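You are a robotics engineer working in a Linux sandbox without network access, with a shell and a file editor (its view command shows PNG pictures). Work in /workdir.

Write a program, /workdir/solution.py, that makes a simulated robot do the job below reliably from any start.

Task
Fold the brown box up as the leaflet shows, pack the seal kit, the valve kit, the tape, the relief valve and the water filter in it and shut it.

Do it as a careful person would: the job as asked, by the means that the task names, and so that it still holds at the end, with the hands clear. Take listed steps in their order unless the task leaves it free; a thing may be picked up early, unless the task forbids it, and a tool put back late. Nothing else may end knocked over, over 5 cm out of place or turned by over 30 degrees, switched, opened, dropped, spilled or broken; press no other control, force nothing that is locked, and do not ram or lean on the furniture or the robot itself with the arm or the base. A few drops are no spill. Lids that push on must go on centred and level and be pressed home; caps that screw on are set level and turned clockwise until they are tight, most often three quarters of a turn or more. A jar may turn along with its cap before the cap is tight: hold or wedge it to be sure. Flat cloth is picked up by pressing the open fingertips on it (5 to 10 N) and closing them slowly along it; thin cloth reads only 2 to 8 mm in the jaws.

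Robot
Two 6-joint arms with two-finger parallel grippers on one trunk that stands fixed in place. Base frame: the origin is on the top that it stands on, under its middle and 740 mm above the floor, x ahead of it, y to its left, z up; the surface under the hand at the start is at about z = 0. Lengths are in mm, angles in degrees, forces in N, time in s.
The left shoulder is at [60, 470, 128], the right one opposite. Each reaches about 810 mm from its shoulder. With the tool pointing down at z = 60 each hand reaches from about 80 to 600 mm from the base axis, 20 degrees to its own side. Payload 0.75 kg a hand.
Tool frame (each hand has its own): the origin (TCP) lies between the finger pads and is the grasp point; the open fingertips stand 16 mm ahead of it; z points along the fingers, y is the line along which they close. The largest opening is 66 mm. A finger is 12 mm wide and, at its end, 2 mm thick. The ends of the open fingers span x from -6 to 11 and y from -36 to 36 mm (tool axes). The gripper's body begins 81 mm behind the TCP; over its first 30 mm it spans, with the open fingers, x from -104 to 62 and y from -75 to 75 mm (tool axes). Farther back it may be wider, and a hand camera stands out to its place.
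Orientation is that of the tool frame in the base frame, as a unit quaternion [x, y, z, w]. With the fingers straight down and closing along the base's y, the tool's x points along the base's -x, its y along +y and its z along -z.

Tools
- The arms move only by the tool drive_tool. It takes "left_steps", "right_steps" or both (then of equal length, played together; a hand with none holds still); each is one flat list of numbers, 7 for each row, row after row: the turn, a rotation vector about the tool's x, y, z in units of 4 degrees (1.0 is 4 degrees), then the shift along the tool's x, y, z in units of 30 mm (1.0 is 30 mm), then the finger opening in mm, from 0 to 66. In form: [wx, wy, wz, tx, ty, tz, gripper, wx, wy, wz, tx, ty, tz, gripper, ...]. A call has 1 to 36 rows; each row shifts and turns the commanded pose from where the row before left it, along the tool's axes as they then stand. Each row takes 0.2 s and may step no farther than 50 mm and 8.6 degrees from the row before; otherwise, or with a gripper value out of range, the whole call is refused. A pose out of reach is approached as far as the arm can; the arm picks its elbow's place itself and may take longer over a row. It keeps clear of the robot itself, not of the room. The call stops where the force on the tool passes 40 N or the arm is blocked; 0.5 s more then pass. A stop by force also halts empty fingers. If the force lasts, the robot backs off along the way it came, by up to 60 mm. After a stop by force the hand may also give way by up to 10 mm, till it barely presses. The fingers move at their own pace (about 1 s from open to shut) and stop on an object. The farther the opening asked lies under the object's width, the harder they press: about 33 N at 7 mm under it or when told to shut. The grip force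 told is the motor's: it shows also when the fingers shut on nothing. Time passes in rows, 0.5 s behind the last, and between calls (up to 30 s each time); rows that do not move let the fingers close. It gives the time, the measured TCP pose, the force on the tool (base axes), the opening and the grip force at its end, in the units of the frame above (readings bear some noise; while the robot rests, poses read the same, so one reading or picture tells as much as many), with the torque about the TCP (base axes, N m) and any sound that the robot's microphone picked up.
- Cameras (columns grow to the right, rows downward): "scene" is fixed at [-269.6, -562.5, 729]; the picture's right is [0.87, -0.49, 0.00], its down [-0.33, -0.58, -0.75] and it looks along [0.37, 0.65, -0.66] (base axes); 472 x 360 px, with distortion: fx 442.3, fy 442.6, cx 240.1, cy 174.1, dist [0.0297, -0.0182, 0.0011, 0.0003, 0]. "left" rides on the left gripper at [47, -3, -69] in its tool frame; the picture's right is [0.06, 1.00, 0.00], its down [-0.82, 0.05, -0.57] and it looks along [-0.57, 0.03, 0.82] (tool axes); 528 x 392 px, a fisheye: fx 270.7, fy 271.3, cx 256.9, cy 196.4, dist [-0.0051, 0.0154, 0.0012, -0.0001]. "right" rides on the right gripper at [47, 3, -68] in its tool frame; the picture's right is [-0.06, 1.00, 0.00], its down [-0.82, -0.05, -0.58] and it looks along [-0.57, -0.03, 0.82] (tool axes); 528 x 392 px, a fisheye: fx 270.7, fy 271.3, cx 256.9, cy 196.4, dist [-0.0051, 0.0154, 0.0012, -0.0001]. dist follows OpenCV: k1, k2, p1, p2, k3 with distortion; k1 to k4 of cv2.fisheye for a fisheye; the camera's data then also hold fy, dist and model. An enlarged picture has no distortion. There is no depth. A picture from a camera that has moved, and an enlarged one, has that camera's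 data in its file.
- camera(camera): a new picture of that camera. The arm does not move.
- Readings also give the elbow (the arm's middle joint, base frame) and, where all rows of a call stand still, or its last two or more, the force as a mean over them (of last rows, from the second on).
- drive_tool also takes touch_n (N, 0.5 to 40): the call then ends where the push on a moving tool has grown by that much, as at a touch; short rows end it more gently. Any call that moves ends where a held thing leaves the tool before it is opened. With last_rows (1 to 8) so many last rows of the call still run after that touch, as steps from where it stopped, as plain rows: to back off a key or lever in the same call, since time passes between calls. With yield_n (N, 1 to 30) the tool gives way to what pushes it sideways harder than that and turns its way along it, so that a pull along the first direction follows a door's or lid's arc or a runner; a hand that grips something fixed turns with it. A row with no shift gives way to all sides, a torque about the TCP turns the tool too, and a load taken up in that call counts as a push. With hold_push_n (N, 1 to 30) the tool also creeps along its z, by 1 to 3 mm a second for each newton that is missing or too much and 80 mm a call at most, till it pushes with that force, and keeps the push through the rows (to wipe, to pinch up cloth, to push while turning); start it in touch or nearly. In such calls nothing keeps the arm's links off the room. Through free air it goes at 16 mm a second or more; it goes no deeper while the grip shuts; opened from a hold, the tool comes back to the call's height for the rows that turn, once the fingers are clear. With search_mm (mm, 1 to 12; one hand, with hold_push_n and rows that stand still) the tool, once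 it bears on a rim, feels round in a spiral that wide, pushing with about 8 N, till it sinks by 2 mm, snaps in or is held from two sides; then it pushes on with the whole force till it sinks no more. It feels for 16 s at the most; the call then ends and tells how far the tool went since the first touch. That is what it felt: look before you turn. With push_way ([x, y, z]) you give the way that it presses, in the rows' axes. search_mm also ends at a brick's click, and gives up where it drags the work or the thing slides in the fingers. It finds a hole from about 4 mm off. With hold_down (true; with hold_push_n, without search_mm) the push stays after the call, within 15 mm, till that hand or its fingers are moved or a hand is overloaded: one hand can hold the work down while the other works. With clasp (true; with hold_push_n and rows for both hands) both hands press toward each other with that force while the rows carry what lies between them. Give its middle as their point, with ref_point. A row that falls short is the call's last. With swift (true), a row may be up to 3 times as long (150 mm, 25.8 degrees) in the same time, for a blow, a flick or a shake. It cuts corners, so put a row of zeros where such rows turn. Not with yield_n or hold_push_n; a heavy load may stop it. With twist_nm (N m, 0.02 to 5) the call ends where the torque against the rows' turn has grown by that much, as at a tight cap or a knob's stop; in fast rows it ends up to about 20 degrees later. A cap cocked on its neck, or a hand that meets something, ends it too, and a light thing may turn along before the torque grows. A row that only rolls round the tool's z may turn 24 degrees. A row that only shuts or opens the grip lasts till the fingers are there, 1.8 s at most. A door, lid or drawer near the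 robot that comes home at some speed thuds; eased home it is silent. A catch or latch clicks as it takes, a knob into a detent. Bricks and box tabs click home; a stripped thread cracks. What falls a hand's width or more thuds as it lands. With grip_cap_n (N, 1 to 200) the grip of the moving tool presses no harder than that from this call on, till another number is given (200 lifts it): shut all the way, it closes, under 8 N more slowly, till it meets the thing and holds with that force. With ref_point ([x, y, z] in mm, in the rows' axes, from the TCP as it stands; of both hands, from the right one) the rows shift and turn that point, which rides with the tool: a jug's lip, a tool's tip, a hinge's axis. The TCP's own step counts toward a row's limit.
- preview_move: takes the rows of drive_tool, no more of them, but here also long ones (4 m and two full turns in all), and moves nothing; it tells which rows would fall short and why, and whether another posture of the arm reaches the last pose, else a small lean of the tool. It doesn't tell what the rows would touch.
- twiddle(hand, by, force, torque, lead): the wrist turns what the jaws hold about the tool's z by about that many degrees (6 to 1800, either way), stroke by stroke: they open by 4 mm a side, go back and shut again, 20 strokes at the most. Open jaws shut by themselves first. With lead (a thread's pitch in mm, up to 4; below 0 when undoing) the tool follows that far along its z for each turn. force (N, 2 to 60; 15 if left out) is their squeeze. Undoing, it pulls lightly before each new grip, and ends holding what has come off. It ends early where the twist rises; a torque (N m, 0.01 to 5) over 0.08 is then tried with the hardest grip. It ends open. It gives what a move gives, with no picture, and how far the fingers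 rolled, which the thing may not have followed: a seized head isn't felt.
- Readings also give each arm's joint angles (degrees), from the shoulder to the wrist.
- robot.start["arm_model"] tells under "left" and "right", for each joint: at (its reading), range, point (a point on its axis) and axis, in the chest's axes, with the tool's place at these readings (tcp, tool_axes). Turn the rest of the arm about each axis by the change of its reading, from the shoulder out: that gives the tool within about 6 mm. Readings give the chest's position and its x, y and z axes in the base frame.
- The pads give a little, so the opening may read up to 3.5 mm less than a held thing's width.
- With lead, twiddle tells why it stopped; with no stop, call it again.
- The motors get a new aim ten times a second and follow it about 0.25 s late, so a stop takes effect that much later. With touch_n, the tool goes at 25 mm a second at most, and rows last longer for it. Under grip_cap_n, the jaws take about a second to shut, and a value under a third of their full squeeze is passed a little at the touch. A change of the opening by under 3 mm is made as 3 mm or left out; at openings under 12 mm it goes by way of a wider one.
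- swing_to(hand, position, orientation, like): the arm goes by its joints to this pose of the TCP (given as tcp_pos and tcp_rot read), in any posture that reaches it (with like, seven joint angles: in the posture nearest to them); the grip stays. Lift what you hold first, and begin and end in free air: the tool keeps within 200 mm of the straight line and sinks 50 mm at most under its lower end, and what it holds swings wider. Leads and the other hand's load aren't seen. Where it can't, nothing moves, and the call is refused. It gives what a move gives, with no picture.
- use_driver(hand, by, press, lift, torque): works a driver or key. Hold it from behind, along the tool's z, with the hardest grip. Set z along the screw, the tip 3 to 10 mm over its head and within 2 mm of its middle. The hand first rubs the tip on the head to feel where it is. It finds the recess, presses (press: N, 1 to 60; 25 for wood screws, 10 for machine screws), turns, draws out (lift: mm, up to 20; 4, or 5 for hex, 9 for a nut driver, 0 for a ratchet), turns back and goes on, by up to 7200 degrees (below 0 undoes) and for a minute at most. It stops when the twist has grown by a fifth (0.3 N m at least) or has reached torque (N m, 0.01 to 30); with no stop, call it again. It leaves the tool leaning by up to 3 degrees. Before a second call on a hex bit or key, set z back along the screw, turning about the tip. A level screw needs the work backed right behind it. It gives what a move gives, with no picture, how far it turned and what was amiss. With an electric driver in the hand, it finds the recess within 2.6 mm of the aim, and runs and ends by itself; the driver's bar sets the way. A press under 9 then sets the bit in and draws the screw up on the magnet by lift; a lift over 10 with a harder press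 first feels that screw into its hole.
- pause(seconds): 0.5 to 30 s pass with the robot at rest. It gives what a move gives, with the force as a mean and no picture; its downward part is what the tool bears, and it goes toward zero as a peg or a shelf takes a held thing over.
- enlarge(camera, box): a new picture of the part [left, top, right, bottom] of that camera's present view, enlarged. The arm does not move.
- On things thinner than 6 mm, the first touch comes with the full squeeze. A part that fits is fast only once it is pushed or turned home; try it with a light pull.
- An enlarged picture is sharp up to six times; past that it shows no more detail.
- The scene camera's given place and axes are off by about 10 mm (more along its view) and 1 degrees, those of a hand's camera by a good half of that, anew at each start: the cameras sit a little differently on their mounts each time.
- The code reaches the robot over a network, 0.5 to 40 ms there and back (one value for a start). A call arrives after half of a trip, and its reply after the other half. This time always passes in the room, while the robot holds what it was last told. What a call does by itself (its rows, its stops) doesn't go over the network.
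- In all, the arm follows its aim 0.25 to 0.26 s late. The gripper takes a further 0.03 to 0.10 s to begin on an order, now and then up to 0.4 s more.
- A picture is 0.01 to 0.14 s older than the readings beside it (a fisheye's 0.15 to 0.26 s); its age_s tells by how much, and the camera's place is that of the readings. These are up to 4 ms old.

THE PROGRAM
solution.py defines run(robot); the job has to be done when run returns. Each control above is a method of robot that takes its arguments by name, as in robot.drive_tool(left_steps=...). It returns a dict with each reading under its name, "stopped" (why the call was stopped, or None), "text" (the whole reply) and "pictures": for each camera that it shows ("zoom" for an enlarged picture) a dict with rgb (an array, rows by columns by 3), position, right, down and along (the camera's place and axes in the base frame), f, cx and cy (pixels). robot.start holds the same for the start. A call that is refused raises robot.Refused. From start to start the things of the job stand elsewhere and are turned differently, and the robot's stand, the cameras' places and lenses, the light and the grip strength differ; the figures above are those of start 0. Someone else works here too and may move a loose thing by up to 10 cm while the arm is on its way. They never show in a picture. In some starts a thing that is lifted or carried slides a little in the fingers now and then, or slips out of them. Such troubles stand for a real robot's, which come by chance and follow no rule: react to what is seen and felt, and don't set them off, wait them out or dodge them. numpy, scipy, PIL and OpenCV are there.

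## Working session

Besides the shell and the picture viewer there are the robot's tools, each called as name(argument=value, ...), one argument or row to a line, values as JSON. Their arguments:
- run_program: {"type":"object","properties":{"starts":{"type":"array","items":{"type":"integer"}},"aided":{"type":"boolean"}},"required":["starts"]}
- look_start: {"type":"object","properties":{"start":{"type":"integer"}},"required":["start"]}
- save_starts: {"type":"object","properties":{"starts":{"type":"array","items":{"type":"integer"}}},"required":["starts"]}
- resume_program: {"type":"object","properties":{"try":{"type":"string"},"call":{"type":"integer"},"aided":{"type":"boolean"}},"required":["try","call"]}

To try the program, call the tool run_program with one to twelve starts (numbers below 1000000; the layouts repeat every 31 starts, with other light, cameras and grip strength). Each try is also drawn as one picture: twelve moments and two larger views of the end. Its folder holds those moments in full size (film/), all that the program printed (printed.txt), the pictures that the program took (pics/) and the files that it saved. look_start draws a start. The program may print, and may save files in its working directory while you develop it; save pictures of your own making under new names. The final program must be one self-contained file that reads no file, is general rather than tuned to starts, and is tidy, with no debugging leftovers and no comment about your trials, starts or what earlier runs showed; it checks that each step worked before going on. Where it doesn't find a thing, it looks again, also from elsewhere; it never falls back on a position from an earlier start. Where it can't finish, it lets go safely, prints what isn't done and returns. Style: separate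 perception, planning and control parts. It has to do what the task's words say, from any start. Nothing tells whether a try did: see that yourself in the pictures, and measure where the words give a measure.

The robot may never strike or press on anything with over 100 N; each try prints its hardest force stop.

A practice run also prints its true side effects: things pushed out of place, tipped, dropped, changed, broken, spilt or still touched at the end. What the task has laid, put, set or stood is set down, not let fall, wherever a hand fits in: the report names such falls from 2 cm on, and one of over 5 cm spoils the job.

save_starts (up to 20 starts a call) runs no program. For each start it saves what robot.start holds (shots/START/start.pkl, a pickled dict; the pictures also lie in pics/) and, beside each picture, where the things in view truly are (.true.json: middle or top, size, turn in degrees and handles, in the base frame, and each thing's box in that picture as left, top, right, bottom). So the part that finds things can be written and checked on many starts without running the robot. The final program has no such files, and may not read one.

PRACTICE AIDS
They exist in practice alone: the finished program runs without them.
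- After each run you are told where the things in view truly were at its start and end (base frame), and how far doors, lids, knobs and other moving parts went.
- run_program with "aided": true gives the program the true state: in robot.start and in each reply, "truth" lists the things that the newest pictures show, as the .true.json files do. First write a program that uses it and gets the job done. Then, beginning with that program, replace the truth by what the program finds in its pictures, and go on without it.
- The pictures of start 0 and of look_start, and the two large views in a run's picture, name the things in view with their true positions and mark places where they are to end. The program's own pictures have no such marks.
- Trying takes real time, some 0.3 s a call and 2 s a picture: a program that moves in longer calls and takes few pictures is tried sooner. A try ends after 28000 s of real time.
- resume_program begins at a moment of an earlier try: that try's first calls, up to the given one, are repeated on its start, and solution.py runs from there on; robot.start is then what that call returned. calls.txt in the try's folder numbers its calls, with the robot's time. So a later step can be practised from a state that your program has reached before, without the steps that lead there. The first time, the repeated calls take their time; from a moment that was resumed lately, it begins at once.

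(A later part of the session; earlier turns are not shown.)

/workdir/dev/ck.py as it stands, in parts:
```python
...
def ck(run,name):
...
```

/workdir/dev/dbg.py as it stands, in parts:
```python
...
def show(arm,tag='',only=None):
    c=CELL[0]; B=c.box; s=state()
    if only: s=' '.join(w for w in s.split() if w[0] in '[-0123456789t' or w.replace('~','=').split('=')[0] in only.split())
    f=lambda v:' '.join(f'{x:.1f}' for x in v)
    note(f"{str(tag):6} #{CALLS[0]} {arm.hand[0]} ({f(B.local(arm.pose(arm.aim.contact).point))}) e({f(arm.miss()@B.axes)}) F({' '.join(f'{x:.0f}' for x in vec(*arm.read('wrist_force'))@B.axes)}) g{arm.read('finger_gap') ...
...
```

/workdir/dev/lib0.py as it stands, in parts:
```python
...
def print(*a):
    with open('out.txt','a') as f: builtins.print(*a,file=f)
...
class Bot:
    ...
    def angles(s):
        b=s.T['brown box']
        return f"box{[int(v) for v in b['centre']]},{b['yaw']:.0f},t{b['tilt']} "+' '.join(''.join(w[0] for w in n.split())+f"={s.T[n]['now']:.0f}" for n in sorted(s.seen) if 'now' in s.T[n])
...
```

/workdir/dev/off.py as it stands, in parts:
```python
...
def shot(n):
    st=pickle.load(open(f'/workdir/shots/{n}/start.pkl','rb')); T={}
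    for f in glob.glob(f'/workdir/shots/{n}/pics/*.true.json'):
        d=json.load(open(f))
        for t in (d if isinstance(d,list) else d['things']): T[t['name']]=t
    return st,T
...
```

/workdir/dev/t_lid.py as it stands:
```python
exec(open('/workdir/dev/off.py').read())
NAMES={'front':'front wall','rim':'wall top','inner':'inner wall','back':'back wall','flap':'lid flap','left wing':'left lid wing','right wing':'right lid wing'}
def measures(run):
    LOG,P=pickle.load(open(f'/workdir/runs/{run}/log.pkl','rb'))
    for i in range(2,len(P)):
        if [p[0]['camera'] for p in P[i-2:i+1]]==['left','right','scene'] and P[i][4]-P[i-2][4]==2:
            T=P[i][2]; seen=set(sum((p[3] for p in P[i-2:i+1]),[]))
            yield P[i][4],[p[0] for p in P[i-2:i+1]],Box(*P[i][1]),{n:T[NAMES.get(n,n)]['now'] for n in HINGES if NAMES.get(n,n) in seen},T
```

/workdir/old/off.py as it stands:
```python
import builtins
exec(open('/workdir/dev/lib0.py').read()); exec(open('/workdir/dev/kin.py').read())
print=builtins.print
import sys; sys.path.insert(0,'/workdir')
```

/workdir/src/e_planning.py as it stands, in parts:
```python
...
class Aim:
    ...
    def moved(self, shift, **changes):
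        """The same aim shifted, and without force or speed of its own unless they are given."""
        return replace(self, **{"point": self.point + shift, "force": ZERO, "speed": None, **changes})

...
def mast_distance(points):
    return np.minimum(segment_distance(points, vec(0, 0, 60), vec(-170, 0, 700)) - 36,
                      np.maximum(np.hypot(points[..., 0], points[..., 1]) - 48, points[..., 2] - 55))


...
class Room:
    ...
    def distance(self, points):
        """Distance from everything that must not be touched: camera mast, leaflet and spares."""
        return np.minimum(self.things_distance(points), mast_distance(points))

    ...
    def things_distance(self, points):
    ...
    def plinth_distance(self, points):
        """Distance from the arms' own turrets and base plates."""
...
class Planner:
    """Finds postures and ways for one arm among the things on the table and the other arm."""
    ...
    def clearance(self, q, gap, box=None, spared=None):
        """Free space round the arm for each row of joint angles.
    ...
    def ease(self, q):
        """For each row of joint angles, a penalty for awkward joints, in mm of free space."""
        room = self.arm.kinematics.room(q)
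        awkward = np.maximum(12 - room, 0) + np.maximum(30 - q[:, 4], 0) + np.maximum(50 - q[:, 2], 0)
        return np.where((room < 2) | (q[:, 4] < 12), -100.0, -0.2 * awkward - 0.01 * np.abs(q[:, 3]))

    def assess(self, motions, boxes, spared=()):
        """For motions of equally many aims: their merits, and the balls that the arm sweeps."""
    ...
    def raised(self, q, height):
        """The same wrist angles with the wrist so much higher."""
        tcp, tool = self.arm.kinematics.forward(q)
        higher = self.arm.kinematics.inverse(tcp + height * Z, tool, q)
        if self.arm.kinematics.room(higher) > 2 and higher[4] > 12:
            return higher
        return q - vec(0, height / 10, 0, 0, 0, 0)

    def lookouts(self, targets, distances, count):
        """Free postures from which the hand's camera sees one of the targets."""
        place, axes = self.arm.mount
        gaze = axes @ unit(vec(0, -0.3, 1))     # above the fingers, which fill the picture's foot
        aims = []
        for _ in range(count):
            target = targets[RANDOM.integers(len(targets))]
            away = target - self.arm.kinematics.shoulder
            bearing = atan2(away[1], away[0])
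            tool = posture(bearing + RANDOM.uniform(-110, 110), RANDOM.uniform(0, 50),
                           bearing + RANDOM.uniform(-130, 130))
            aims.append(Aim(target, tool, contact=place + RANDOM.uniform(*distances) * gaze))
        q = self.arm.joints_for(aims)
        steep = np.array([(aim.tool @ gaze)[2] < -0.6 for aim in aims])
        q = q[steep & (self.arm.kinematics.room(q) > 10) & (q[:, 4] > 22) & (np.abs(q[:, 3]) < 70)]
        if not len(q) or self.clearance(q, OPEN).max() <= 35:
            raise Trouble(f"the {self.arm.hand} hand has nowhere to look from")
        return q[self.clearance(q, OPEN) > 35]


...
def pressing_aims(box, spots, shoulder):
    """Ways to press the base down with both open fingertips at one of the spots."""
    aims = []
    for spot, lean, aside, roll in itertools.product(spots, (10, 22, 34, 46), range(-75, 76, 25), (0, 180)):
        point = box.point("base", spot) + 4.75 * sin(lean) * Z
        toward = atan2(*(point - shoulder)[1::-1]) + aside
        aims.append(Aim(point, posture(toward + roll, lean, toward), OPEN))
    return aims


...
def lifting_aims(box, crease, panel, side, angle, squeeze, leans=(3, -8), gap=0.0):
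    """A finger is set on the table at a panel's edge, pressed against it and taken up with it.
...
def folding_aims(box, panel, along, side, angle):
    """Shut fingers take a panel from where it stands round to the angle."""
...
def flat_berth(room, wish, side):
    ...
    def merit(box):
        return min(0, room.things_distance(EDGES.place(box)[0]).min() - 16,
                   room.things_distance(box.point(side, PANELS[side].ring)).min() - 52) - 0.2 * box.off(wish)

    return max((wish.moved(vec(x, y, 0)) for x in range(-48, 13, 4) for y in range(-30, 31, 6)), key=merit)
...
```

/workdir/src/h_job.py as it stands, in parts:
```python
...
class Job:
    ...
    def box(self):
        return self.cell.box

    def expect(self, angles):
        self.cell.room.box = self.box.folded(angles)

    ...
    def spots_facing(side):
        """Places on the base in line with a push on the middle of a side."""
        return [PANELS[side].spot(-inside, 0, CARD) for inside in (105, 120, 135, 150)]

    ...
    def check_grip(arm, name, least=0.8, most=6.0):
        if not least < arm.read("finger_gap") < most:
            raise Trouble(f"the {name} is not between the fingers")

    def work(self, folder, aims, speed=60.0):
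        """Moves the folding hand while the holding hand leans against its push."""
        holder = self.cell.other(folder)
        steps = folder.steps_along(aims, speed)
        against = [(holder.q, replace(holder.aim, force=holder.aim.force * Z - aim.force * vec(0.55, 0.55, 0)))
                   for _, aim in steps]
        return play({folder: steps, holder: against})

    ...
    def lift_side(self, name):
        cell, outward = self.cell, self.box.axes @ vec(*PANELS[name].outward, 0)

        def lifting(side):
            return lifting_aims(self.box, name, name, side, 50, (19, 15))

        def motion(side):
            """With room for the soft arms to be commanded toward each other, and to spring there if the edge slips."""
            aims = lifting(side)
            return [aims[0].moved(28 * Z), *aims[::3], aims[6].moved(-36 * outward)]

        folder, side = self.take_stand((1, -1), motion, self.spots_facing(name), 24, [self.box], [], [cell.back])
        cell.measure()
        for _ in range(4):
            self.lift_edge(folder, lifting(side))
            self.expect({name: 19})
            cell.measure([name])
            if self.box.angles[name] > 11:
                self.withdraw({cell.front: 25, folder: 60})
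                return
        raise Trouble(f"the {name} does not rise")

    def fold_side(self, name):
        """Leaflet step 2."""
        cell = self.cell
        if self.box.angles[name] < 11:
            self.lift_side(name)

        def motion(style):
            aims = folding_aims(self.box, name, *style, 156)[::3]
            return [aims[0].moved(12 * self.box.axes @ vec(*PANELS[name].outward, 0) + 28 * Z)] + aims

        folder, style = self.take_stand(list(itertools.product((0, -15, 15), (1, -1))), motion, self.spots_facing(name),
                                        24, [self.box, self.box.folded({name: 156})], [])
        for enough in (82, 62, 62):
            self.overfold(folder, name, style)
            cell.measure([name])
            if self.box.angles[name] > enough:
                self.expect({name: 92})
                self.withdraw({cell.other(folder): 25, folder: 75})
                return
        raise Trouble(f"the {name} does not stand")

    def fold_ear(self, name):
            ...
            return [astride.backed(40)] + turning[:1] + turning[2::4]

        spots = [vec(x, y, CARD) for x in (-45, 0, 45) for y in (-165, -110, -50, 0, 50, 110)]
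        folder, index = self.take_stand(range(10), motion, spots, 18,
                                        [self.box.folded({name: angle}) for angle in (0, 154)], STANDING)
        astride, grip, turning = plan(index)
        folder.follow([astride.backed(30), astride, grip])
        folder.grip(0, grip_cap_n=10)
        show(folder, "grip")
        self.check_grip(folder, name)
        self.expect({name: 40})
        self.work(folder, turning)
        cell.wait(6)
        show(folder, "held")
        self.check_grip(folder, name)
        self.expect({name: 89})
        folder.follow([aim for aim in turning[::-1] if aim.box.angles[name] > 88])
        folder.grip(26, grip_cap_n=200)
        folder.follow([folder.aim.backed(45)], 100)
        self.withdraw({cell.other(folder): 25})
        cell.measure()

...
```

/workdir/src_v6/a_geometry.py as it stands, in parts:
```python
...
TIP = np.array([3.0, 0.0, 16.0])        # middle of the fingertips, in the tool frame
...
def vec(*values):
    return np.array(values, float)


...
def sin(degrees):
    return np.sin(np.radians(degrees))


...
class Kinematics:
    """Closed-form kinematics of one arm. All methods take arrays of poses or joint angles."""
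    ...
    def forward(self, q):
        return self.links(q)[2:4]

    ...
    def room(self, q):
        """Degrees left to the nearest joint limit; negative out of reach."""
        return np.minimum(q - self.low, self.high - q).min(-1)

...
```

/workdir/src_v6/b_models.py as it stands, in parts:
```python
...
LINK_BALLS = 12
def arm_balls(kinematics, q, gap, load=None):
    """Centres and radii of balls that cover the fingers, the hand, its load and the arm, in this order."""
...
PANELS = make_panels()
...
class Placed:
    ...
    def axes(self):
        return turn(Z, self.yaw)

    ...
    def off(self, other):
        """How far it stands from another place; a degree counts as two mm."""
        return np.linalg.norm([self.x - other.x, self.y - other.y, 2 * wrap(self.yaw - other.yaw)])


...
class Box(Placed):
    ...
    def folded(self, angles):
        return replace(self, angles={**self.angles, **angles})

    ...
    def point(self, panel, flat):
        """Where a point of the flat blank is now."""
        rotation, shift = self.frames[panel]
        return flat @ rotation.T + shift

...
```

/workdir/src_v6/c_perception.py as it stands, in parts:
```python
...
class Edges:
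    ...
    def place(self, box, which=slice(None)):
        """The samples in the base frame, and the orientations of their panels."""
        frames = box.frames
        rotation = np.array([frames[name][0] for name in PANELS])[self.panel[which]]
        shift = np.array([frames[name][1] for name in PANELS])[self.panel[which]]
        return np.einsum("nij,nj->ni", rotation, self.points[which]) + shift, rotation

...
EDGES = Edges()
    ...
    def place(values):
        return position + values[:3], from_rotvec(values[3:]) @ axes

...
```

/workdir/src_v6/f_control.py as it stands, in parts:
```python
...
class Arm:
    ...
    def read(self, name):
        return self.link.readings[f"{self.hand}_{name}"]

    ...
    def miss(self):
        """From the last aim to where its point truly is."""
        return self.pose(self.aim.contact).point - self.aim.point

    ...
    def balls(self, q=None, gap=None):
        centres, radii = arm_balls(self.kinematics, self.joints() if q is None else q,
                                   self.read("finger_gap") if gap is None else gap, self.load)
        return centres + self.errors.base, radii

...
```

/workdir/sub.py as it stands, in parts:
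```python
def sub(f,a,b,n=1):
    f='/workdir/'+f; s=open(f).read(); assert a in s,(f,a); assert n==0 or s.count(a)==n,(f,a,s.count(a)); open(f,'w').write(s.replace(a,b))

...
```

```bash
cd /workdir && sed -n 1,27p runs/067_start322/out.txt | cut -c1-170; cat dev/t_view.py; ls runs/067_start322/film | head -20; cat runs/067_start322/calls.txt | sed -n 172,184p | cut -c1-200
```

```text
calib [56, 122, 121, 137, 72, 188, 94, 128, 88, 105] 0.27
ready [7.8 0.4 0.2] ('leaflet', array([9.8, 1.8, 0.3])) ('board', array([10. , -0.1,  0.3]))
CHECKPOINT cal call 32 t 64.0 [67 179 26] 
meas #37 t68 [-1.1 -0.3 -0.1]
drawn  #39 l (-8.3 52.1 4.5) e(1.4 -2.9 0.7) F(9 0 14) g65 [58 177 26] 
meas #44 t75 [-1.3 -1.1 -0.1]
pair 15.6 17.0 15.3
meas #50 t83 [-1.8 -1.1 -0.3]
meas #55 t87 [-1.8 -0.5 -0.3]
down   #56 l (166.3 2.2 0.1) e(-0.5 2.2 0.1) F(-0 1 17) g0 [57 176 26] 
push   #57 l (159.8 1.9 0.2) e(0.1 1.9 0.2) F(16 -2 3) g0 [57 176 26] 
lift   #58 l (129.4 1.2 40.1) e(-12.5 1.2 -1.3) F(1 0 -4) g0 [57 176 26] rs=3
meas #63 t97 [-1.7 -0.3 -0.3] rs 1/3
down   #64 l (168.5 2.2 0.9) e(1.6 2.2 0.1) F(-0 2 18) g0 [57 175 26] rs=3
push   #65 l (160.4 2.0 1.0) e(0.7 2.0 0.2) F(17 -2 1) g0 [57 175 26] rs=3
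lift   #66 l (140.6 1.3 40.0) e(-1.3 1.3 -1.4) F(10 4 1) g0 [56 175 25] rs=52
meas #71 t108 [-1.  -1.   0.6] rs 14/22
pair 17.2 17.0 17.7
meas #77 t114 [-1.  -0.9 -0.4]
over   #80 l (76.9 4.1 23.7) e(5.6 4.1 4.9) F(12 10 31) g0 [56 175 25] rs=147 rbe=-24 rfe=-24
held   #86 l (69.3 -1.4 19.0) e(-1.9 -1.4 0.2) F(4 5 8) g0 [56 175 25] rs=158 rbe=-69 rfe=-70
meas #91 t135 [-1.2 -1.   0.5] rs 93/93
CHECKPOINT s0 call 93 t 138.4 [56 175 25] rs=93 rbe=-38 rfe=-38
berth [141.  210.5  -1.5] 14
way [101.8 192.4  12.1] 14
meas #98 t145 [-1.2 -0.4  0.7]
slid   #101 l (176.5 -54.8 35.8) e(-2.3 -4.7 2.4) F(-2 5 0) g2 [134 206 -2 t1] rs=94 rbe=-38 rfe=-38
exec(open('/workdir/dev/t_lid.py').read())
def draw(v,box,c,names=None):
    im=v if isinstance(v,np.ndarray) else None
def sheet(items,out='view/a.png',scale=1.0,names=None):
    rows=[]
    for run,call in items:
        for cl,vs,b,ta,T in measures(run):
            if cl==call:
                row=[]
                for d in vs:
                    v=mkview(d); im=bgr(v); tb=b.folded(ta)
                    for n,p in PANELS.items():
                        if names and n not in names: continue
                        cv2.polylines(im,[np.clip(v.project(tb.point(n,p.ring)),-3000,3000).astype(np.int32)],True,(255,255,0),1)
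                    row.append(cv2.resize(im,(528,392)))
                rows.append(np.hstack(row))
    im=np.vstack(rows); cv2.imwrite(out,cv2.resize(im,None,fx=scale,fy=scale,interpolation=cv2.INTER_AREA))
00_0s.png
01_29s.png
02_51s.png
03_71s.png
04_89s.png
05_110s.png
06_131s.png
07_164s.png
08_196s.png
09_242s.png
10_284s.png
11_341s.png
172 239.6 s camera
173 239.6 s camera
174 239.7 s enlarge
175 242.1 s drive_tool
176 244.0 s drive_tool
177 246.9 s drive_tool
178 255.1 s drive_tool
179 256.1 s drive_tool
180 262.6 s pause
181 264.1 s drive_tool
182 265.0 s drive_tool
183 266.8 s drive_tool
184 267.5 s drive_tool
```

```bash
cd /workdir && python3 -c "
import cv2,numpy as np
ims=[cv2.imread(f'runs/067_start322/film/{n}') for n in ('09_242s.png','10_284s.png')]
print(ims[0].shape); cv2.imwrite('view/a.png',np.hstack(ims))"
```

```text
(400, 640, 3)
```

View /workdir/view/a.png

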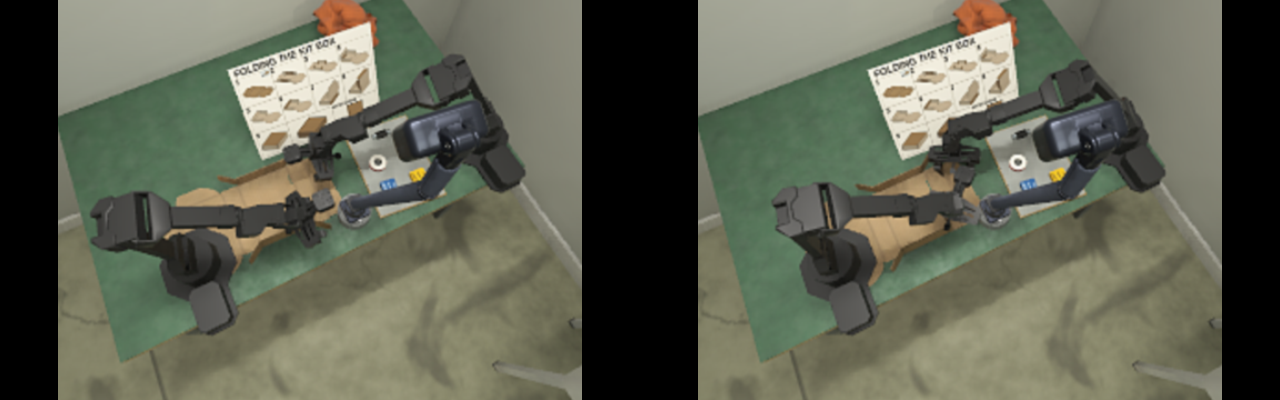

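```bash
cd /workdir && cat dev/ck.py; cat > /tmp/t6.py <<'E'
exec(open('/workdir/dev/ck.py').read())
st,tr=shot(12); K={h:Kinematics(st['arm_model'][h],vec(*st['chest position'])) for h in('left','right')}
LOG_,P=pickle.load(open('/workdir/runs/067_start322/log.pkl','rb'))
calls=[int(l.split()[0]) for l in open('/workdir/runs/067_start322/calls.txt') if 'drive_tool' in l]
for n,e in zip(calls,LOG_):
    if 170<=n<=181:
        s=f'{n} '
        B={}
        for h in e:
            q=e[h][0]; tcp,tool=K[h].forward(q); ct,_=K[h].forward(e[h][1]); B[h]=arm_balls(K[h],q,30,None)
            s+=f"{h[0]} tip{tcp+tool@TIP} lean{np.degrees(np.arccos(-tool[2,2])):.0f} dq{e[h][1]-q} F{np.array(e[h][6])} | "
        d=cdist(B['left'][0],B['right'][0])-B['left'][1][:,None]-B['right'][1]
        print(s,'apart',round(d.min()),np.unravel_index(d.argmin(),d.shape),'mast',round((mast_distance(B['left'][0])-B['left'][1]).min()))
E
python3 /tmp/t6.py
```

```text
# load a checkpoint of a real run into a dry robot: c,j=ck('062_start221','s19')
import sys,re as _re
_argv=sys.argv; sys.argv=['x']; exec(open('/workdir/dry.py').read()); sys.argv=_argv
def note(*a): print(*a)
def ck(run,name):
    l=[l for l in open(f'/workdir/runs/{run}/out.txt') if l.startswith(f'CHECKPOINT {name} ')][0].split()
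    n=int(run.split('start')[1]); fs=sorted(glob.glob(f'/tmp/ck/{float(l[5]):.1f}_*.pkl'),key=os.path.getmtime)
    nm,calls,p,fh,t,_=[x for x in (pickle.load(open(f,'rb')) for f in fs) if x[0]==name and x[1]==int(l[3])][-1]
    T.clear(); T.update(t); c=_live(p); st,_=shot(n if os.path.exists(f'/workdir/shots/{n}') else n%31); r=R(st); c.link=Link(r)
    for h,a in c.arms.items():
        a.link=c.link; c.link.arms.append(a); a.load=None; r.K[h]=a.kinematics; r.put(h,*a.commanded,list(np.insert(a.q*a.kinematics.signs,2,0)))
    c.link.readings=r.out(); c.scene.maps={}; c.front=c.arms[fh]; c.back=c.other(c.front); CELL[0]=c
    return c,Job(c)
170 l tip[  7.  115.5  71. ] lean29 dq[ 0.2 -0.1  0.   0.7 -0.3 -1.1] F[ 0.1 -1.   3.5] | r tip[186.   38.5  26.6] lean10 dq[ 0.1 -0.6  0.1 -0.1 -0.2  0.2] F[-1.   1.2  2.6] |  apart 93 (np.int64(39), np.int64(36)) mast 55
175 l tip[  7.1 115.8  70.2] lean29 dq[ 0.1 -0.2 -0.1  1.  -0.2 -1.5] F[-0.1  0.2  3.2] | r tip[182.1  32.    2.9] lean8 dq[ 0.4  0.5  0.7 -0.   0.2  0.2] F[ 1.9  4.6 12.1] |  apart 95 (np.int64(10), np.int64(36)) mast 55
176 l tip[31.1 86.5 38.6] lean29 dq[ 0.5 -0.  -0.7 -0.4 -0.7  0.5] F[-1.8  4.1  0.6] | r tip[182.1  32.    2.9] lean8 dq[ 0.4  0.5  0.7 -0.   0.2  0.2] F[ 1.6  5.  12.6] |  apart 59 (np.int64(39), np.int64(36)) mast 34
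177 l tip[32.5 84.7 39.8] lean29 dq[ 0.1 -0.  -0.6  0.8 -0.4 -0.8] F[-1.7  2.9  0.6] | r tip[182.1  32.    2.9] lean8 dq[ 0.4  0.5  0.7 -0.   0.2  0.2] F[ 0.8  4.3 12.5] |  apart 58 (np.int64(10), np.int64(36)) mast 32
178 l tip[ 61.6 153.9  46.7] lean27 dq[-0.6  0.2  0.8 -3.8  0.8 -2.8] F[ 7.3 -7.3  8.1] | r tip[173.1  35.4   3. ] lean9 dq[-0.6  0.6  0.7 -0.1  0.6  0.3] F[-0.8  4.5 10. ] |  apart 23 (np.int64(32), np.int64(36)) mast 21
179 l tip[ 61.3 153.9  46.8] lean27 dq[-1.1  0.2  0.9 -2.9  0.7 -0.9] F[ 8.6 -7.5 10. ] | r tip[173.1  35.4   3. ] lean9 dq[-0.6  0.6  0.7 -0.1  0.6  0.3] F[-1.1  3.7  9.7] |  apart 24 (np.int64(32), np.int64(36)) mast 23
181 l tip[ 59.3 155.5  47.2] lean27 dq[-1.2  0.2  0.9 -2.2  0.3 -0.6] F[ 5.9 -6.2 10. ] | r tip[172.1  35.9   3. ] lean9 dq[-0.7 -0.7  0.1 -0.3  0.1  0.3] F[-2.   2.5  4.1] |  apart 25 (np.int64(32), np.int64(36)) mast 24
```

```bash
cd /workdir && for r in runs/06[1457]_*; do awk '/CHECKPOINT s1 /{f=1} /CHECKPOINT s5 /{f=0} f&&/^(grip|held)/' $r/out.txt | sed -E 's/\[.*//' | awk -v r=${r##*_} '{printf "%s%s", ($1=="grip"? "\n" r " ":"  ->"), substr($0,12)}'; done | cut -c1-150 | grep -v start322 | shuf -n 26 --random-source=solution.py
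```

```text
start109  r (105.1 -126.0 37.6) e(-0.2 -3.5 1.6) F(1 2 3) g2   -> r (85.6 -40.9 36.5) e(-0.4 -1.9 1.2) F(0 6 0) g3 
start221  l (106.2 121.4 36.0) e(0.9 -1.1 0.0) F(3 -3 1) g2   -> l (89.2 38.3 35.8) e(3.1 -0.7 0.5) F(-3 5 1) g2   ->l (-70.7 -14.7 19.6) e(0.5 0.3 0.
start105  l (-104.7 -127.6 38.9) e(0.6 -5.1 3.0) F(-2 7 2) g2   -> l (-83.8 -45.3 36.8) e(2.2 -6.3 1.5) F(-0 7 5) g3 
  -> l (-69.5 -16.3 19.3) e(1.7 -1.3 0.4) F(-1 -4 10) g0 
start143  l (-105.0 122.6 36.7) e(0.3 0.1 0.8) F(-1 -5 0) g2   -> l (-84.2 39.5 35.8) e(1.8 0.6 0.5) F(-2 0 6) g3 
start332  l (-104.6 123.6 36.7) e(0.7 1.1 0.7) F(-2 -3 2) g2   -> l (-84.2 40.2 35.6) e(1.8 1.3 0.3) F(-1 -2 3) g2 
start143  l (-105.8 -127.1 38.5) e(-0.5 -4.6 2.6) F(-0 4 1) g2   -> l (-84.5 -42.9 35.5) e(1.5 -3.9 0.2) F(2 10 6) g4 
start49  l (-105.5 -126.4 40.0) e(-0.3 -3.9 4.0) F(-1 3 1) g2   -> l (-84.0 -43.4 37.7) e(2.0 -4.4 2.3) F(2 10 7) g3 
start332  l (-105.9 -126.8 37.8) e(-0.6 -4.3 1.8) F(-0 3 -0) g2   -> l (-83.1 -38.9 36.4) e(2.9 0.1 1.1) F(1 9 3) g3 
start332  l (105.6 -123.0 35.9) e(0.3 -0.5 -0.1) F(3 -5 -0) g2   -> l (85.3 -41.1 35.9) e(-0.7 -2.2 0.6) F(1 -7 -1) g2 
start236  l (-104.7 122.7 36.6) e(0.6 0.2 0.6) F(-2 -5 1) g2   -> l (-83.8 38.8 37.3) e(2.2 -0.2 2.0) F(-1 -7 -2) g2 
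start105  l (106.3 122.1 37.2) e(1.0 -0.4 1.2) F(2 -2 -0) g2   -> l (88.8 39.7 35.6) e(2.8 0.8 0.3) F(-3 8 2) g2   ->r (69.7 -0.6 19.3) e(-1.6 -0.6 0.
start221  l (-104.4 123.3 35.9) e(0.9 0.8 -0.1) F(2 1 2) g2   -> l (-84.6 36.6 36.6) e(1.4 -2.4 1.3) F(-0 -8 -0) g3 
start236  l (106.8 123.4 36.2) e(1.5 0.9 0.2) F(2 -1 0) g2   -> l (87.2 34.8 36.7) e(1.2 -4.2 1.4) F(-3 3 -0) g2   -> l (-71.8 -1.3 18.5) e(-0.6 -1.3 
start332  l (105.3 124.5 36.8) e(-0.0 2.0 0.8) F(4 -3 2) g3   -> l (86.3 38.2 36.6) e(0.2 -0.8 1.3) F(-4 3 -1) g2 
start245  l (-105.1 -127.2 37.5) e(0.2 -4.7 1.5) F(-0 5 0) g2   -> l (-85.7 -41.5 36.1) e(0.3 -2.5 0.8) F(1 6 3) g3 
start245  l (105.7 123.7 37.6) e(0.4 1.2 1.6) F(2 -1 0) g2   -> l (87.4 36.4 37.0) e(1.4 -2.5 1.7) F(-2 3 0) g2   -> l (-71.1 -14.6 17.7) e(0.2 0.4 -1
start49  l (-103.0 123.6 35.4) e(2.3 1.1 -0.6) F(-1 -2 0) g2   -> l (-82.8 38.5 35.5) e(3.3 -0.4 0.2) F(-1 -6 1) g2 
start236  l (-106.0 -127.7 38.1) e(-0.7 -5.2 2.1) F(-0 4 -1) g2   -> l (-86.0 -41.7 36.8) e(0.0 -2.7 1.5) F(0 7 1) g2 
start109  r (104.1 122.8 36.8) e(-1.2 0.3 0.8) F(1 -2 -0) g2   -> r (82.8 42.7 35.3) e(-3.2 3.8 0.0) F(1 9 15) g2 
start245  l (-105.0 123.0 37.3) e(0.3 0.5 1.3) F(-2 -4 2) g2   -> l (-85.0 37.9 36.6) e(1.1 -1.1 1.3) F(0 -3 1) g2 
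start109  r (-106.2 123.0 37.3) e(-0.9 0.5 1.3) F(-5 -3 -0) g2   -> r (-89.0 39.0 36.4) e(-2.9 0.1 1.1) F(2 3 -0) g2   -> l (-72.1 -15.6 18.4) e(-0.8 
start143  l (105.4 121.2 36.6) e(0.1 -1.3 0.6) F(1 -2 -0) g2   -> l (88.7 39.4 35.3) e(2.7 0.5 0.0) F(-3 7 3) g2   -> l (-70.4 -15.6 19.1) e(0.9 -0.6 
start49  l (106.4 123.4 36.6) e(1.1 0.9 0.6) F(1 -2 -0) g2   -> l (87.6 37.4 36.8) e(1.6 -1.5 1.5) F(-3 6 0) g2   -> l (-71.8 0.7 18.2) e(-0.5 0.7 -0.
start221  l (-105.5 -127.5 39.2) e(-0.2 -5.0 3.3) F(-1 4 0) g2   -> l (-84.5 -41.4 37.2) e(1.5 -2.4 1.9) F(-1 7 2) g3 
start105  l (-104.2 125.6 36.0) e(1.1 3.1 -0.0) F(0 -3 0) g2   -> l (-84.2 39.6 35.9) e(1.9 0.6 0.5) F(-1 -7 0) g2 
```

```bash
cd /workdir && cat sub.py && python3 - <<'E'
from sub import *
sub('e_planning.py','(10, 22, 34, 46), range','(10, 22, 34), range')
sub('h_job.py','''        show(folder, "grip")
        self.check_grip(folder, name)
        self.expect({name: 40})
        self.work(folder, turning)
''','''        show(folder, "grip")
        self.expect({name: (max(0, self.box.angles[name]) + 45) % 135})     # where to feel for it next, if it is lost
        self.check_grip(folder, name)
        level = np.clip(folder.miss()[2], 0, 5)
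        turning = [aim.moved((level + 2.5) * sin(aim.box.angles[name]) * Z) for aim in turning]
        self.work(folder, turning)
''')
E
./mk.sh; cat > /tmp/t7.py <<'E'
exec(open('/workdir/dev/ck.py').read())
for run in('067_start329','067_start322'):
    c,j=ck(run,'cal'); b0=c.box
    for dx in(-30,-20,-10,0,10,20):
        b=b0.moved(vec(dx,0,0)); name='right side'
        out=b.axes@X; c.room.box=b.folded({name:22})
        ms=[]
        for style in itertools.product((0,-15,15),(1,-1)):
            aims=folding_aims(c.box,name,*style,156)[::3]; ms.append([aims[0].moved(12*out+28*Z)]+aims)
        m=c.assess(c.back,ms)[0].max()
        c.room.box=b
        ms=[]
        for s in(1,-1):
            aims=lifting_aims(b,name,name,s,50,(19,15)); ms.append([aims[0].moved(28*Z),*aims[::3],aims[6].moved(-36*out)])
        print(run,round(b.x),'side dist',round(c.room.things_distance(b.point(name,PANELS[name].ring)).min()),'edges',round(c.room.things_distance(EDGES.place(b)[0]).min()),'fold',round(m),'lift',round(c.assess(c.back,ms)[0].max()))
E
python3 /tmp/t7.py
```

```text
def sub(f,a,b,n=1):
    f='/workdir/'+f; s=open(f).read(); assert a in s,(f,a); assert n==0 or s.count(a)==n,(f,a,s.count(a)); open(f,'w').write(s.replace(a,b))

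def between(f,a,b,new):
    p='/workdir/'+f; s=open(p).read(); assert s.count(a)==1,(a,s.count(a)); i=s.index(a); j=s.index(b,i+1) if b else len(s); open(p,'w').write(s[:i]+new+s[j:])
067_start329 57 side dist 76 edges 67 fold 16 lift 17
067_start329 67 side dist 66 edges 66 fold 14 lift 17
067_start329 77 side dist 56 edges 56 fold 5 lift 17
067_start329 87 side dist 46 edges 46 fold -3 lift 10
067_start329 97 side dist 36 edges 36 fold -12 lift 1
067_start329 107 side dist 26 edges 26 fold -21 lift -8
067_start322 45 side dist 73 edges 35 fold 16 lift 17
067_start322 55 side dist 63 edges 36 fold 16 lift 17
067_start322 65 side dist 53 edges 35 fold 16 lift 17
067_start322 75 side dist 43 edges 25 fold 16 lift 17
067_start322 85 side dist 33 edges 15 fold 16 lift 17
067_start322 95 side dist 23 edges 5 fold 16 lift 17Traceback (most recent call last):
  File "<stdin>", line 2, in <module>
  File "/workdir/sub.py", line 2, in sub
    f='/workdir/'+f; s=open(f).read(); assert a in s,(f,a); assert n==0 or s.count(a)==n,(f,a,s.count(a)); open(f,'w').write(s.replace(a,b))
                       ~~~~^^^
FileNotFoundError: [Errno 2] No such file or directory: '/workdir/e_planning.py'
```

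```bash
cd /workdir && python3 - <<'E'
from sub import *
sub('src/e_planning.py','(10, 22, 34, 46), range','(10, 22, 34), range')
sub('src/e_planning.py','''                   room.things_distance(box.point(side, PANELS[side].ring)).min() - 52) - 0.2 * box.off(wish)
''','''                   room.things_distance(box.point("base", PANELS[side].ring)).min() - 62) - 0.2 * box.off(wish)
''')
sub('src/h_job.py','''        show(folder, "grip")
        self.check_grip(folder, name)
        self.expect({name: 40})
        self.work(folder, turning)
''','''        show(folder, "grip")
        self.expect({name: (max(0, self.box.angles[name]) + 45) % 135})     # where to feel for it next, if it is lost
        self.check_grip(folder, name)
        level = np.clip(folder.miss()[2], 0, 5)
        turning = [aim.moved((level + 2.5) * sin(aim.box.angles[name]) * Z) for aim in turning]
        self.work(folder, turning)
''')
sub('src/h_job.py','self.spots_facing(name), 24,','self.spots_facing(name), 27,')
sub('src/h_job.py','''                                        24, [self.box, self''','''                                        27, [self.box, self''')
E
./mk.sh; cat dryall.sh; UP=7 timeout 570 ./dryall.sh 2>&1 | cut -c1-150
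```

```text
#!/bin/bash
# dry-runs the given layouts (default all) and prints, per layout, the best pair merits, berths and any exception
cd /workdir; all=(${@:-$(seq 0 30)}); h=$(( (${#all[@]}+1)/2 ))
(D=a L=99999 python3 dry.py ${all[@]:0:$h} > /tmp/a.txt & D=b L=99999 python3 dry.py ${all[@]:$h} > /tmp/b.txt; wait)
cat /tmp/a.txt /tmp/b.txt | awk '/^==/{printf "\n%s:",$2} /^pair|^slide|^merit/{if($2>-50&&$2<'${M:-11}')printf " %s@%s",$2,s} /^CHECK/{s=$2} /^berth/{if($NF<14)printf " b%s",$NF} /^EXC|^TROUBLE/{printf " %s",substr($0,1,90)}' | grep -v ':$'; echo

0: 10.9@cal 10.7@s2 b0
1: 9.9@s2
2: 9.8@s2
3: 10.2@s2 b9
4: 9.9@s2
5: 9.8@s2
6: 9.9@s2
7: 9.9@s2
8: 9.8@s2 b7 9.4@s6
9: 10.1@s2 b8
10: 10.1@s2
11: 9.9@s2
12: b3
13: 9.9@s2 b8
14: 10.7@s2 b8
15: 9.9@s2 b12
16: 9.9@s2
17: 6.4@cal b4
18: 4.5@cal 9.6@cal 10.8@s2 b8
19: b4
20: 10.1@s2 b13
21: 5.2@cal 9.3@cal 9.1@cal 9.1@cal 9.1@cal 9.1@cal EXC travel:1570 < approach:1771 < take_stand:1861 < _dts:2591 < fold_side:1972 < attempt:2
22: 10.9@s2 b13
23: 10.1@s2 b11
24: 10.9@s2 b12
25: 10.5@s2 b4
26: 10.0@s2 b10
27: 10.0@s2 b8
28: 10.3@s2
29: 10.0@s2
30: 10.3@s2 b8
```

```bash
cd /workdir && UP=1 L=30 python3 dry.py 21 2>&1 | cut -c1-170 | head -24;  UP=0 L=30 python3 dry.py 17 18 2>&1 | cut -c1-120 | grep -E "^(==|pair|drawn|CHECK)"
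```

```text
Trying again: an arm has no free way.
Trying again: an arm has no free way.
Trying again: an arm has no free way.
Trying again: an arm has no free way.
== 21 
real 16 cpu 17 [84 182 -19] 

== 17 0 98
== 18 06
```

```bash
cd /workdir && tail -32 dry.py; UP=1 L=1500 python3 dry.py 21 2>&1 | cut -c1-170 | head -24
```

```text
                assert np.linalg.norm(w[:3])*4<8.6 and np.linalg.norm(w[3:6])*30<50
                p,Rm=s.c[h]; s.put(h,p+Rm@w[3:6]*30,Rm@from_rotvec(w[:3]*4)); s.r[h+'_finger_gap']=max(w[6],MING[0]); n=i+1
        return s.out(n*.2)
    def swing_to(s,hand,position,orientation,like=None):
        s.put(hand,np.array(position),Rotation.from_quat(orientation).as_matrix(),like); return s.out(1)
    def pause(s,**k): return s.out()
    def camera(s,camera): return {'pictures':s.start['pictures']}
    def enlarge(s,**k): return {'pictures':{'zoom':s.start['pictures']['scene']}}
def _ready(c):
    c.room.box=box=true_box(); aided_room(c); c.back,c.front=sorted(c.arms.values(),key=lambda arm:-box.local(arm.kinematics.shoulder)[1])
    c.room.doubt=25
    for a in c.arms.values(): a.swing(Planner(a,c.room).raised(a.q,30))
    c.rest(); n=len(c.view_blank()); c.rest(); c.room.doubt=0
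    if n<10: note('EXC views',n)
Cell.get_ready=_ready
def _find(c,name,*a):
    t=T[name]; return a[1] if a and c.room.holds(a[1]) else Placed(*t['centre'][:2],t['yaw']+(0 if 'kit' in name else 90))
Cell.find_spare=Cell.spot_spare=_find
if not os.path.exists('/tmp/layouts.pkl'): pickle.dump({k:{n:l[0][1] for n,l in v.items()} for k,v in layouts().items()},open('/tmp/layouts.pkl','wb'))
LAY=pickle.load(open('/tmp/layouts.pkl','rb'))
for k,p in {2:(-190,-7,89),11:(-198,13,88),16:(-205,-22,95)}.items(): LAY[k]['box leaflet']=dict(name='box leaflet',centre=[*p[:2],130],yaw=p[2])
checkpoint=lambda c,n: note('CHECKPOINT',n,round(c.link.readings['time']))
DRY=True
_rb=Job.raise_back
def _drb(s): _rb(s); s.cell.room.box=s.box.folded({'back':float(os.environ.get('S',38)),'lid':float(os.environ.get('LID',13))}).moved(s.box.axes@Y*8)
Job.raise_back=_drb
MING=[5.5]; _pack=Job.pack
def _dpack(s,n): MING[0]=SPARES[n].size[1]; _pack(s,n); MING[0]=5.5
Job.pack=_dpack
for n in sys.argv[1:]:
    MING[0]=5.5; st,tr=shot(n); st['truth']=list(LAY[int(n)%31].values()); T.clear(); open('out.txt','w'); run(R(st))
    print('==',n,''.join(l[:200] for l in open('out.txt') if ' #' not in l or os.environ.get('V'))[-int(os.environ.get('L',1500)):])
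Trying again: an arm has no free way.
Trying again: an arm has no free way.
Trying again: an arm has no free way.
Trying again: an arm has no free way.
== 21 ready [0. 0. 0.] ('leaflet', array([0., 0., 0.])) ('board', array([0., 0., 0.]))
CHECKPOINT cal 80
pair 5.2 15.7 13.7
pair 9.3 17.1 10.1
pair -63.6 -83.8 16.3
pair 9.1 15.6 8.9
pair -63.9 -84.3 16.7
pair 9.1 15.6 8.9
pair -63.9 -84.3 16.7
pair 9.1 15.6 8.9
pair -63.9 -84.3 16.7
pair 9.1 15.6 8.9
pair -63.9 -84.3 16.7
EXC travel:1570 < approach:1771 < take_stand:1861 < _dts:2591 < fold_side:1972 < attempt:2446 < go:2573 < exp:2600 < run:2542 Trouble: an arm has no free way
real 15 cpu 16 [84 182 -19] 
```

```bash
cd /workdir && cat > /tmp/t8.py <<'E'
import sys,os
os.environ['UP']='0'
src=open('/workdir/dry.py').read()
head,tail=src.split('for n in sys.argv[1:]:')
exec(head)
_route=Planner.route
def route(s,goal,gap):
    r=_route(s,goal,gap)
    if r is None:
        ce,ra=s.arm.balls(goal,gap)
        d={'box':s.room.box.distance(ce)-ra,'room':s.room.distance(ce)-ra,'table':ce[:,2]-ra,'plinth':(s.room.plinth_distance(ce)-ra)[:-LINK_BALLS]}
        if s.other_balls: d['other']=(cdist(ce,s.other_balls[0])-s.other_balls[1]).min(1)-ra-5
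        print('noroute',s.arm.hand,s.other_balls is not None,s.clearance([s.arm.q,goal],gap),gap,{k:(int(v.argmin()),round(v.min())) for k,v in d.items()},s.arm.q,goal)
    return r
Planner.route=route
exec('for n in sys.argv[1:]:'+tail)
E
L=10 python3 /tmp/t8.py 21 | cut -c1-260 | head -12
```

```text
noroute right False [44.8 50.4] 66.0 {'box': (1, 80), 'room': (39, 53), 'table': (1, 72), 'plinth': (39, 299)} [66.  18.5 97.8 52.2 64.1 57.7] [121.1  55.1  33.6 -33.2  96.9  90. ]
noroute right True [44.8 50.4] 66.0 {'box': (1, 80), 'room': (39, 53), 'table': (1, 72), 'plinth': (39, 299), 'other': (39, 245)} [66.  18.5 97.8 52.2 64.1 57.7] [121.1  55.1  33.6 -33.2  96.9  90. ]
noroute right True [44.8 50.4] 66.0 {'box': (1, 80), 'room': (39, 53), 'table': (1, 72), 'plinth': (39, 299), 'other': (39, 355)} [66.  18.5 97.8 52.2 64.1 57.7] [121.1  55.1  33.6 -33.2  96.9  90. ]
noroute right False [83.  50.4] 66.0 {'box': (1, 80), 'room': (39, 53), 'table': (1, 72), 'plinth': (39, 299)} [ 70.3 -28.  108.    0.   85.   -0. ] [121.1  55.1  33.6 -33.2  96.9  90. ]
noroute right False [50.4 42.1] 66.0 {'box': (16, 61), 'room': (24, 43), 'table': (16, 64), 'plinth': (44, 229)} [121.1  55.1  33.6 -33.2  96.9  90. ] [ 84.3   9.8 108.   -8.6  37.5 113. ]
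noroute left True [ 63.1 -25.7] 66.0 {'box': (0, 58), 'room': (37, 83), 'table': (0, 61), 'plinth': (16, 202), 'other': (36, -26)} [-52.9 -25.9 150.3 -45.6  31.5  22.8] [-128.1   25.4   90.7   21.6   99.9   83.2]
noroute right True [50.4 42.1] 66.0 {'box': (16, 61), 'room': (24, 43), 'table': (16, 64), 'plinth': (44, 229), 'other': (1, 152)} [121.1  55.1  33.6 -33.2  96.9  90. ] [ 84.3   9.8 108.   -8.6  37.5 113. ]
noroute right False [50.4 83. ] 66.0 {'box': (0, 314), 'room': (56, 131), 'table': (56, 83), 'plinth': (37, 185)} [121.1  55.1  33.6 -33.2  96.9  90. ] [ 70.3 -28.  108.    0.   85.   -0. ]
noroute right True [50.4 83. ] 66.0 {'box': (0, 314), 'room': (56, 131), 'table': (56, 83), 'plinth': (37, 185), 'other': (39, 299)} [121.1  55.1  33.6 -33.2  96.9  90. ] [ 70.3 -28.  108.    0.   85.   -0. ]
noroute right False [19.8 20.5] 66.0 {'box': (1, 20), 'room': (47, 27), 'table': (1, 23), 'plinth': (39, 120)} [91.1 44.2 64.4  0.  37.4  0. ] [ 90.4  64.4  21.4  10.6  74.8 -29.2]
noroute right True [19.8 20.5] 66.0 {'box': (1, 20), 'room': (47, 27), 'table': (1, 23), 'plinth': (39, 120), 'other': (32, 76)} [91.1 44.2 64.4  0.  37.4  0. ] [ 90.4  64.4  21.4  10.6  74.8 -29.2]
noroute right True [19.8 20.5] 66.0 {'box': (1, 20), 'room': (47, 27), 'table': (1, 23), 'plinth': (39, 120), 'other': (32, 43)} [91.1 44.2 64.4  0.  37.4  0. ] [ 90.4  64.4  21.4  10.6  74.8 -29.2]
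```

```bash
cd /workdir && grep -n "def room" -A8 src/a_geometry.py; cat > /tmp/t9.py <<'E'
exec(open('/tmp/t8.py').read().replace("print('noroute'","(lambda *a:0)('noroute'"))
c=CELL[0]; P=Planner(c.front,c.room); a=vec(91.1,44.2,64.4,0,37.4,0); b=vec(90.4,64.4,21.4,10.6,74.8,-29.2)
for way in([a,b],[a,P.raised(a,40),P.raised(b,40),b]):
    q=np.vstack([np.linspace(x,y,6) for x,y in zip(way,way[1:])]); print(P.clearance(q,66),c.front.kinematics.room(q))
    ce,ra=c.front.balls(q,66); print((c.room.distance(ce)-ra).min(1),(c.room.distance(ce)-ra).argmin(1))
E
L=10 python3 /tmp/t9.py 21 | cut -c1-260 | tail -8
```

```text
127:    def room(self, q):
128-        """Degrees left to the nearest joint limit; negative out of reach."""
129-        return np.minimum(q - self.low, self.high - q).min(-1)
130-
131-    def torques(self, q, point, force):
132-        """Joint torques (N m) that make the hand push with `force` at `point` (tool frame)."""
133-        elbow, wrist, tcp, tool, axes = self.links(q)
134-        pivots = np.array([self.shoulder, self.shoulder, elbow, wrist, wrist, wrist])
135-        return np.cross(axes, tcp + tool @ point - pivots) @ force / 1000
Trying again: an arm has no free way.
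Trying again: an arm has no free way.
== 21 182 -19] 

[19.9 18.9 18.3 18.5 19.2 20.5] [25.8 21.8 17.7 13.7  6.8 -1.8]
[22.9 25.5 25.3 26.6 28.4 27. ] [45 46 46 46 46 47]
[19.9 21.7 23.4 25.2 26.9 28.6 28.6 31.1 30.6 31.3 32.5 33.5 33.5 31.5 29.6 27.7 25.8 20.5] [25.8 26.3 26.8 27.4 27.9 28.4 28.4 24.6 20.9 14.1  6.1 -1.8 -1.8 -1.8 -1.8 -1.8 -1.8 -1.8]
[22.9 24.7 26.4 28.2 29.9 31.6 31.6 34.1 33.6 34.3 35.5 36.5 36.5 34.5 32.6 30.7 28.8 27. ] [45 45 45 45 45 45 45 46 46 46 46 47 47 47 47 47 47 47]
```

```bash
cd /workdir && python3 - <<'E'
from sub import *
sub('src/e_planning.py','''        return np.where((room < 2) | (q[:, 4] < 12), -100.0, -0.2 * awkward - 0.01 * np.abs(q[:, 3]))''',
'''        return np.where((room < 2) | (q[:, 4] < 12) | (q[:, 2] < 31), -100.0, -0.2 * awkward - 0.01 * np.abs(q[:, 3]))''')
sub('src/e_planning.py','''        steep = np.array([(aim.tool @ gaze)[2] < -0.6 for aim in aims])
        q = q[steep &''','''        steep = np.array([(aim.tool @ gaze)[2] < -0.6 for aim in aims])
        x, y, _ = np.transpose([aim.tcp for aim in aims])
        behind_mast = (x < 30) & (y * np.sign(self.arm.kinematics.shoulder[1]) < 90)
        q = q[steep & ~behind_mast &''')
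E
./mk.sh; UP=1 timeout 570 ./dryall.sh 2>&1 | cut -c1-150
```

```text
0: 10.9@cal
8: 10.9@cal
17: 6.4@cal
18: 4.5@cal 9.6@cal
21: 5.2@cal 9.0@cal
```

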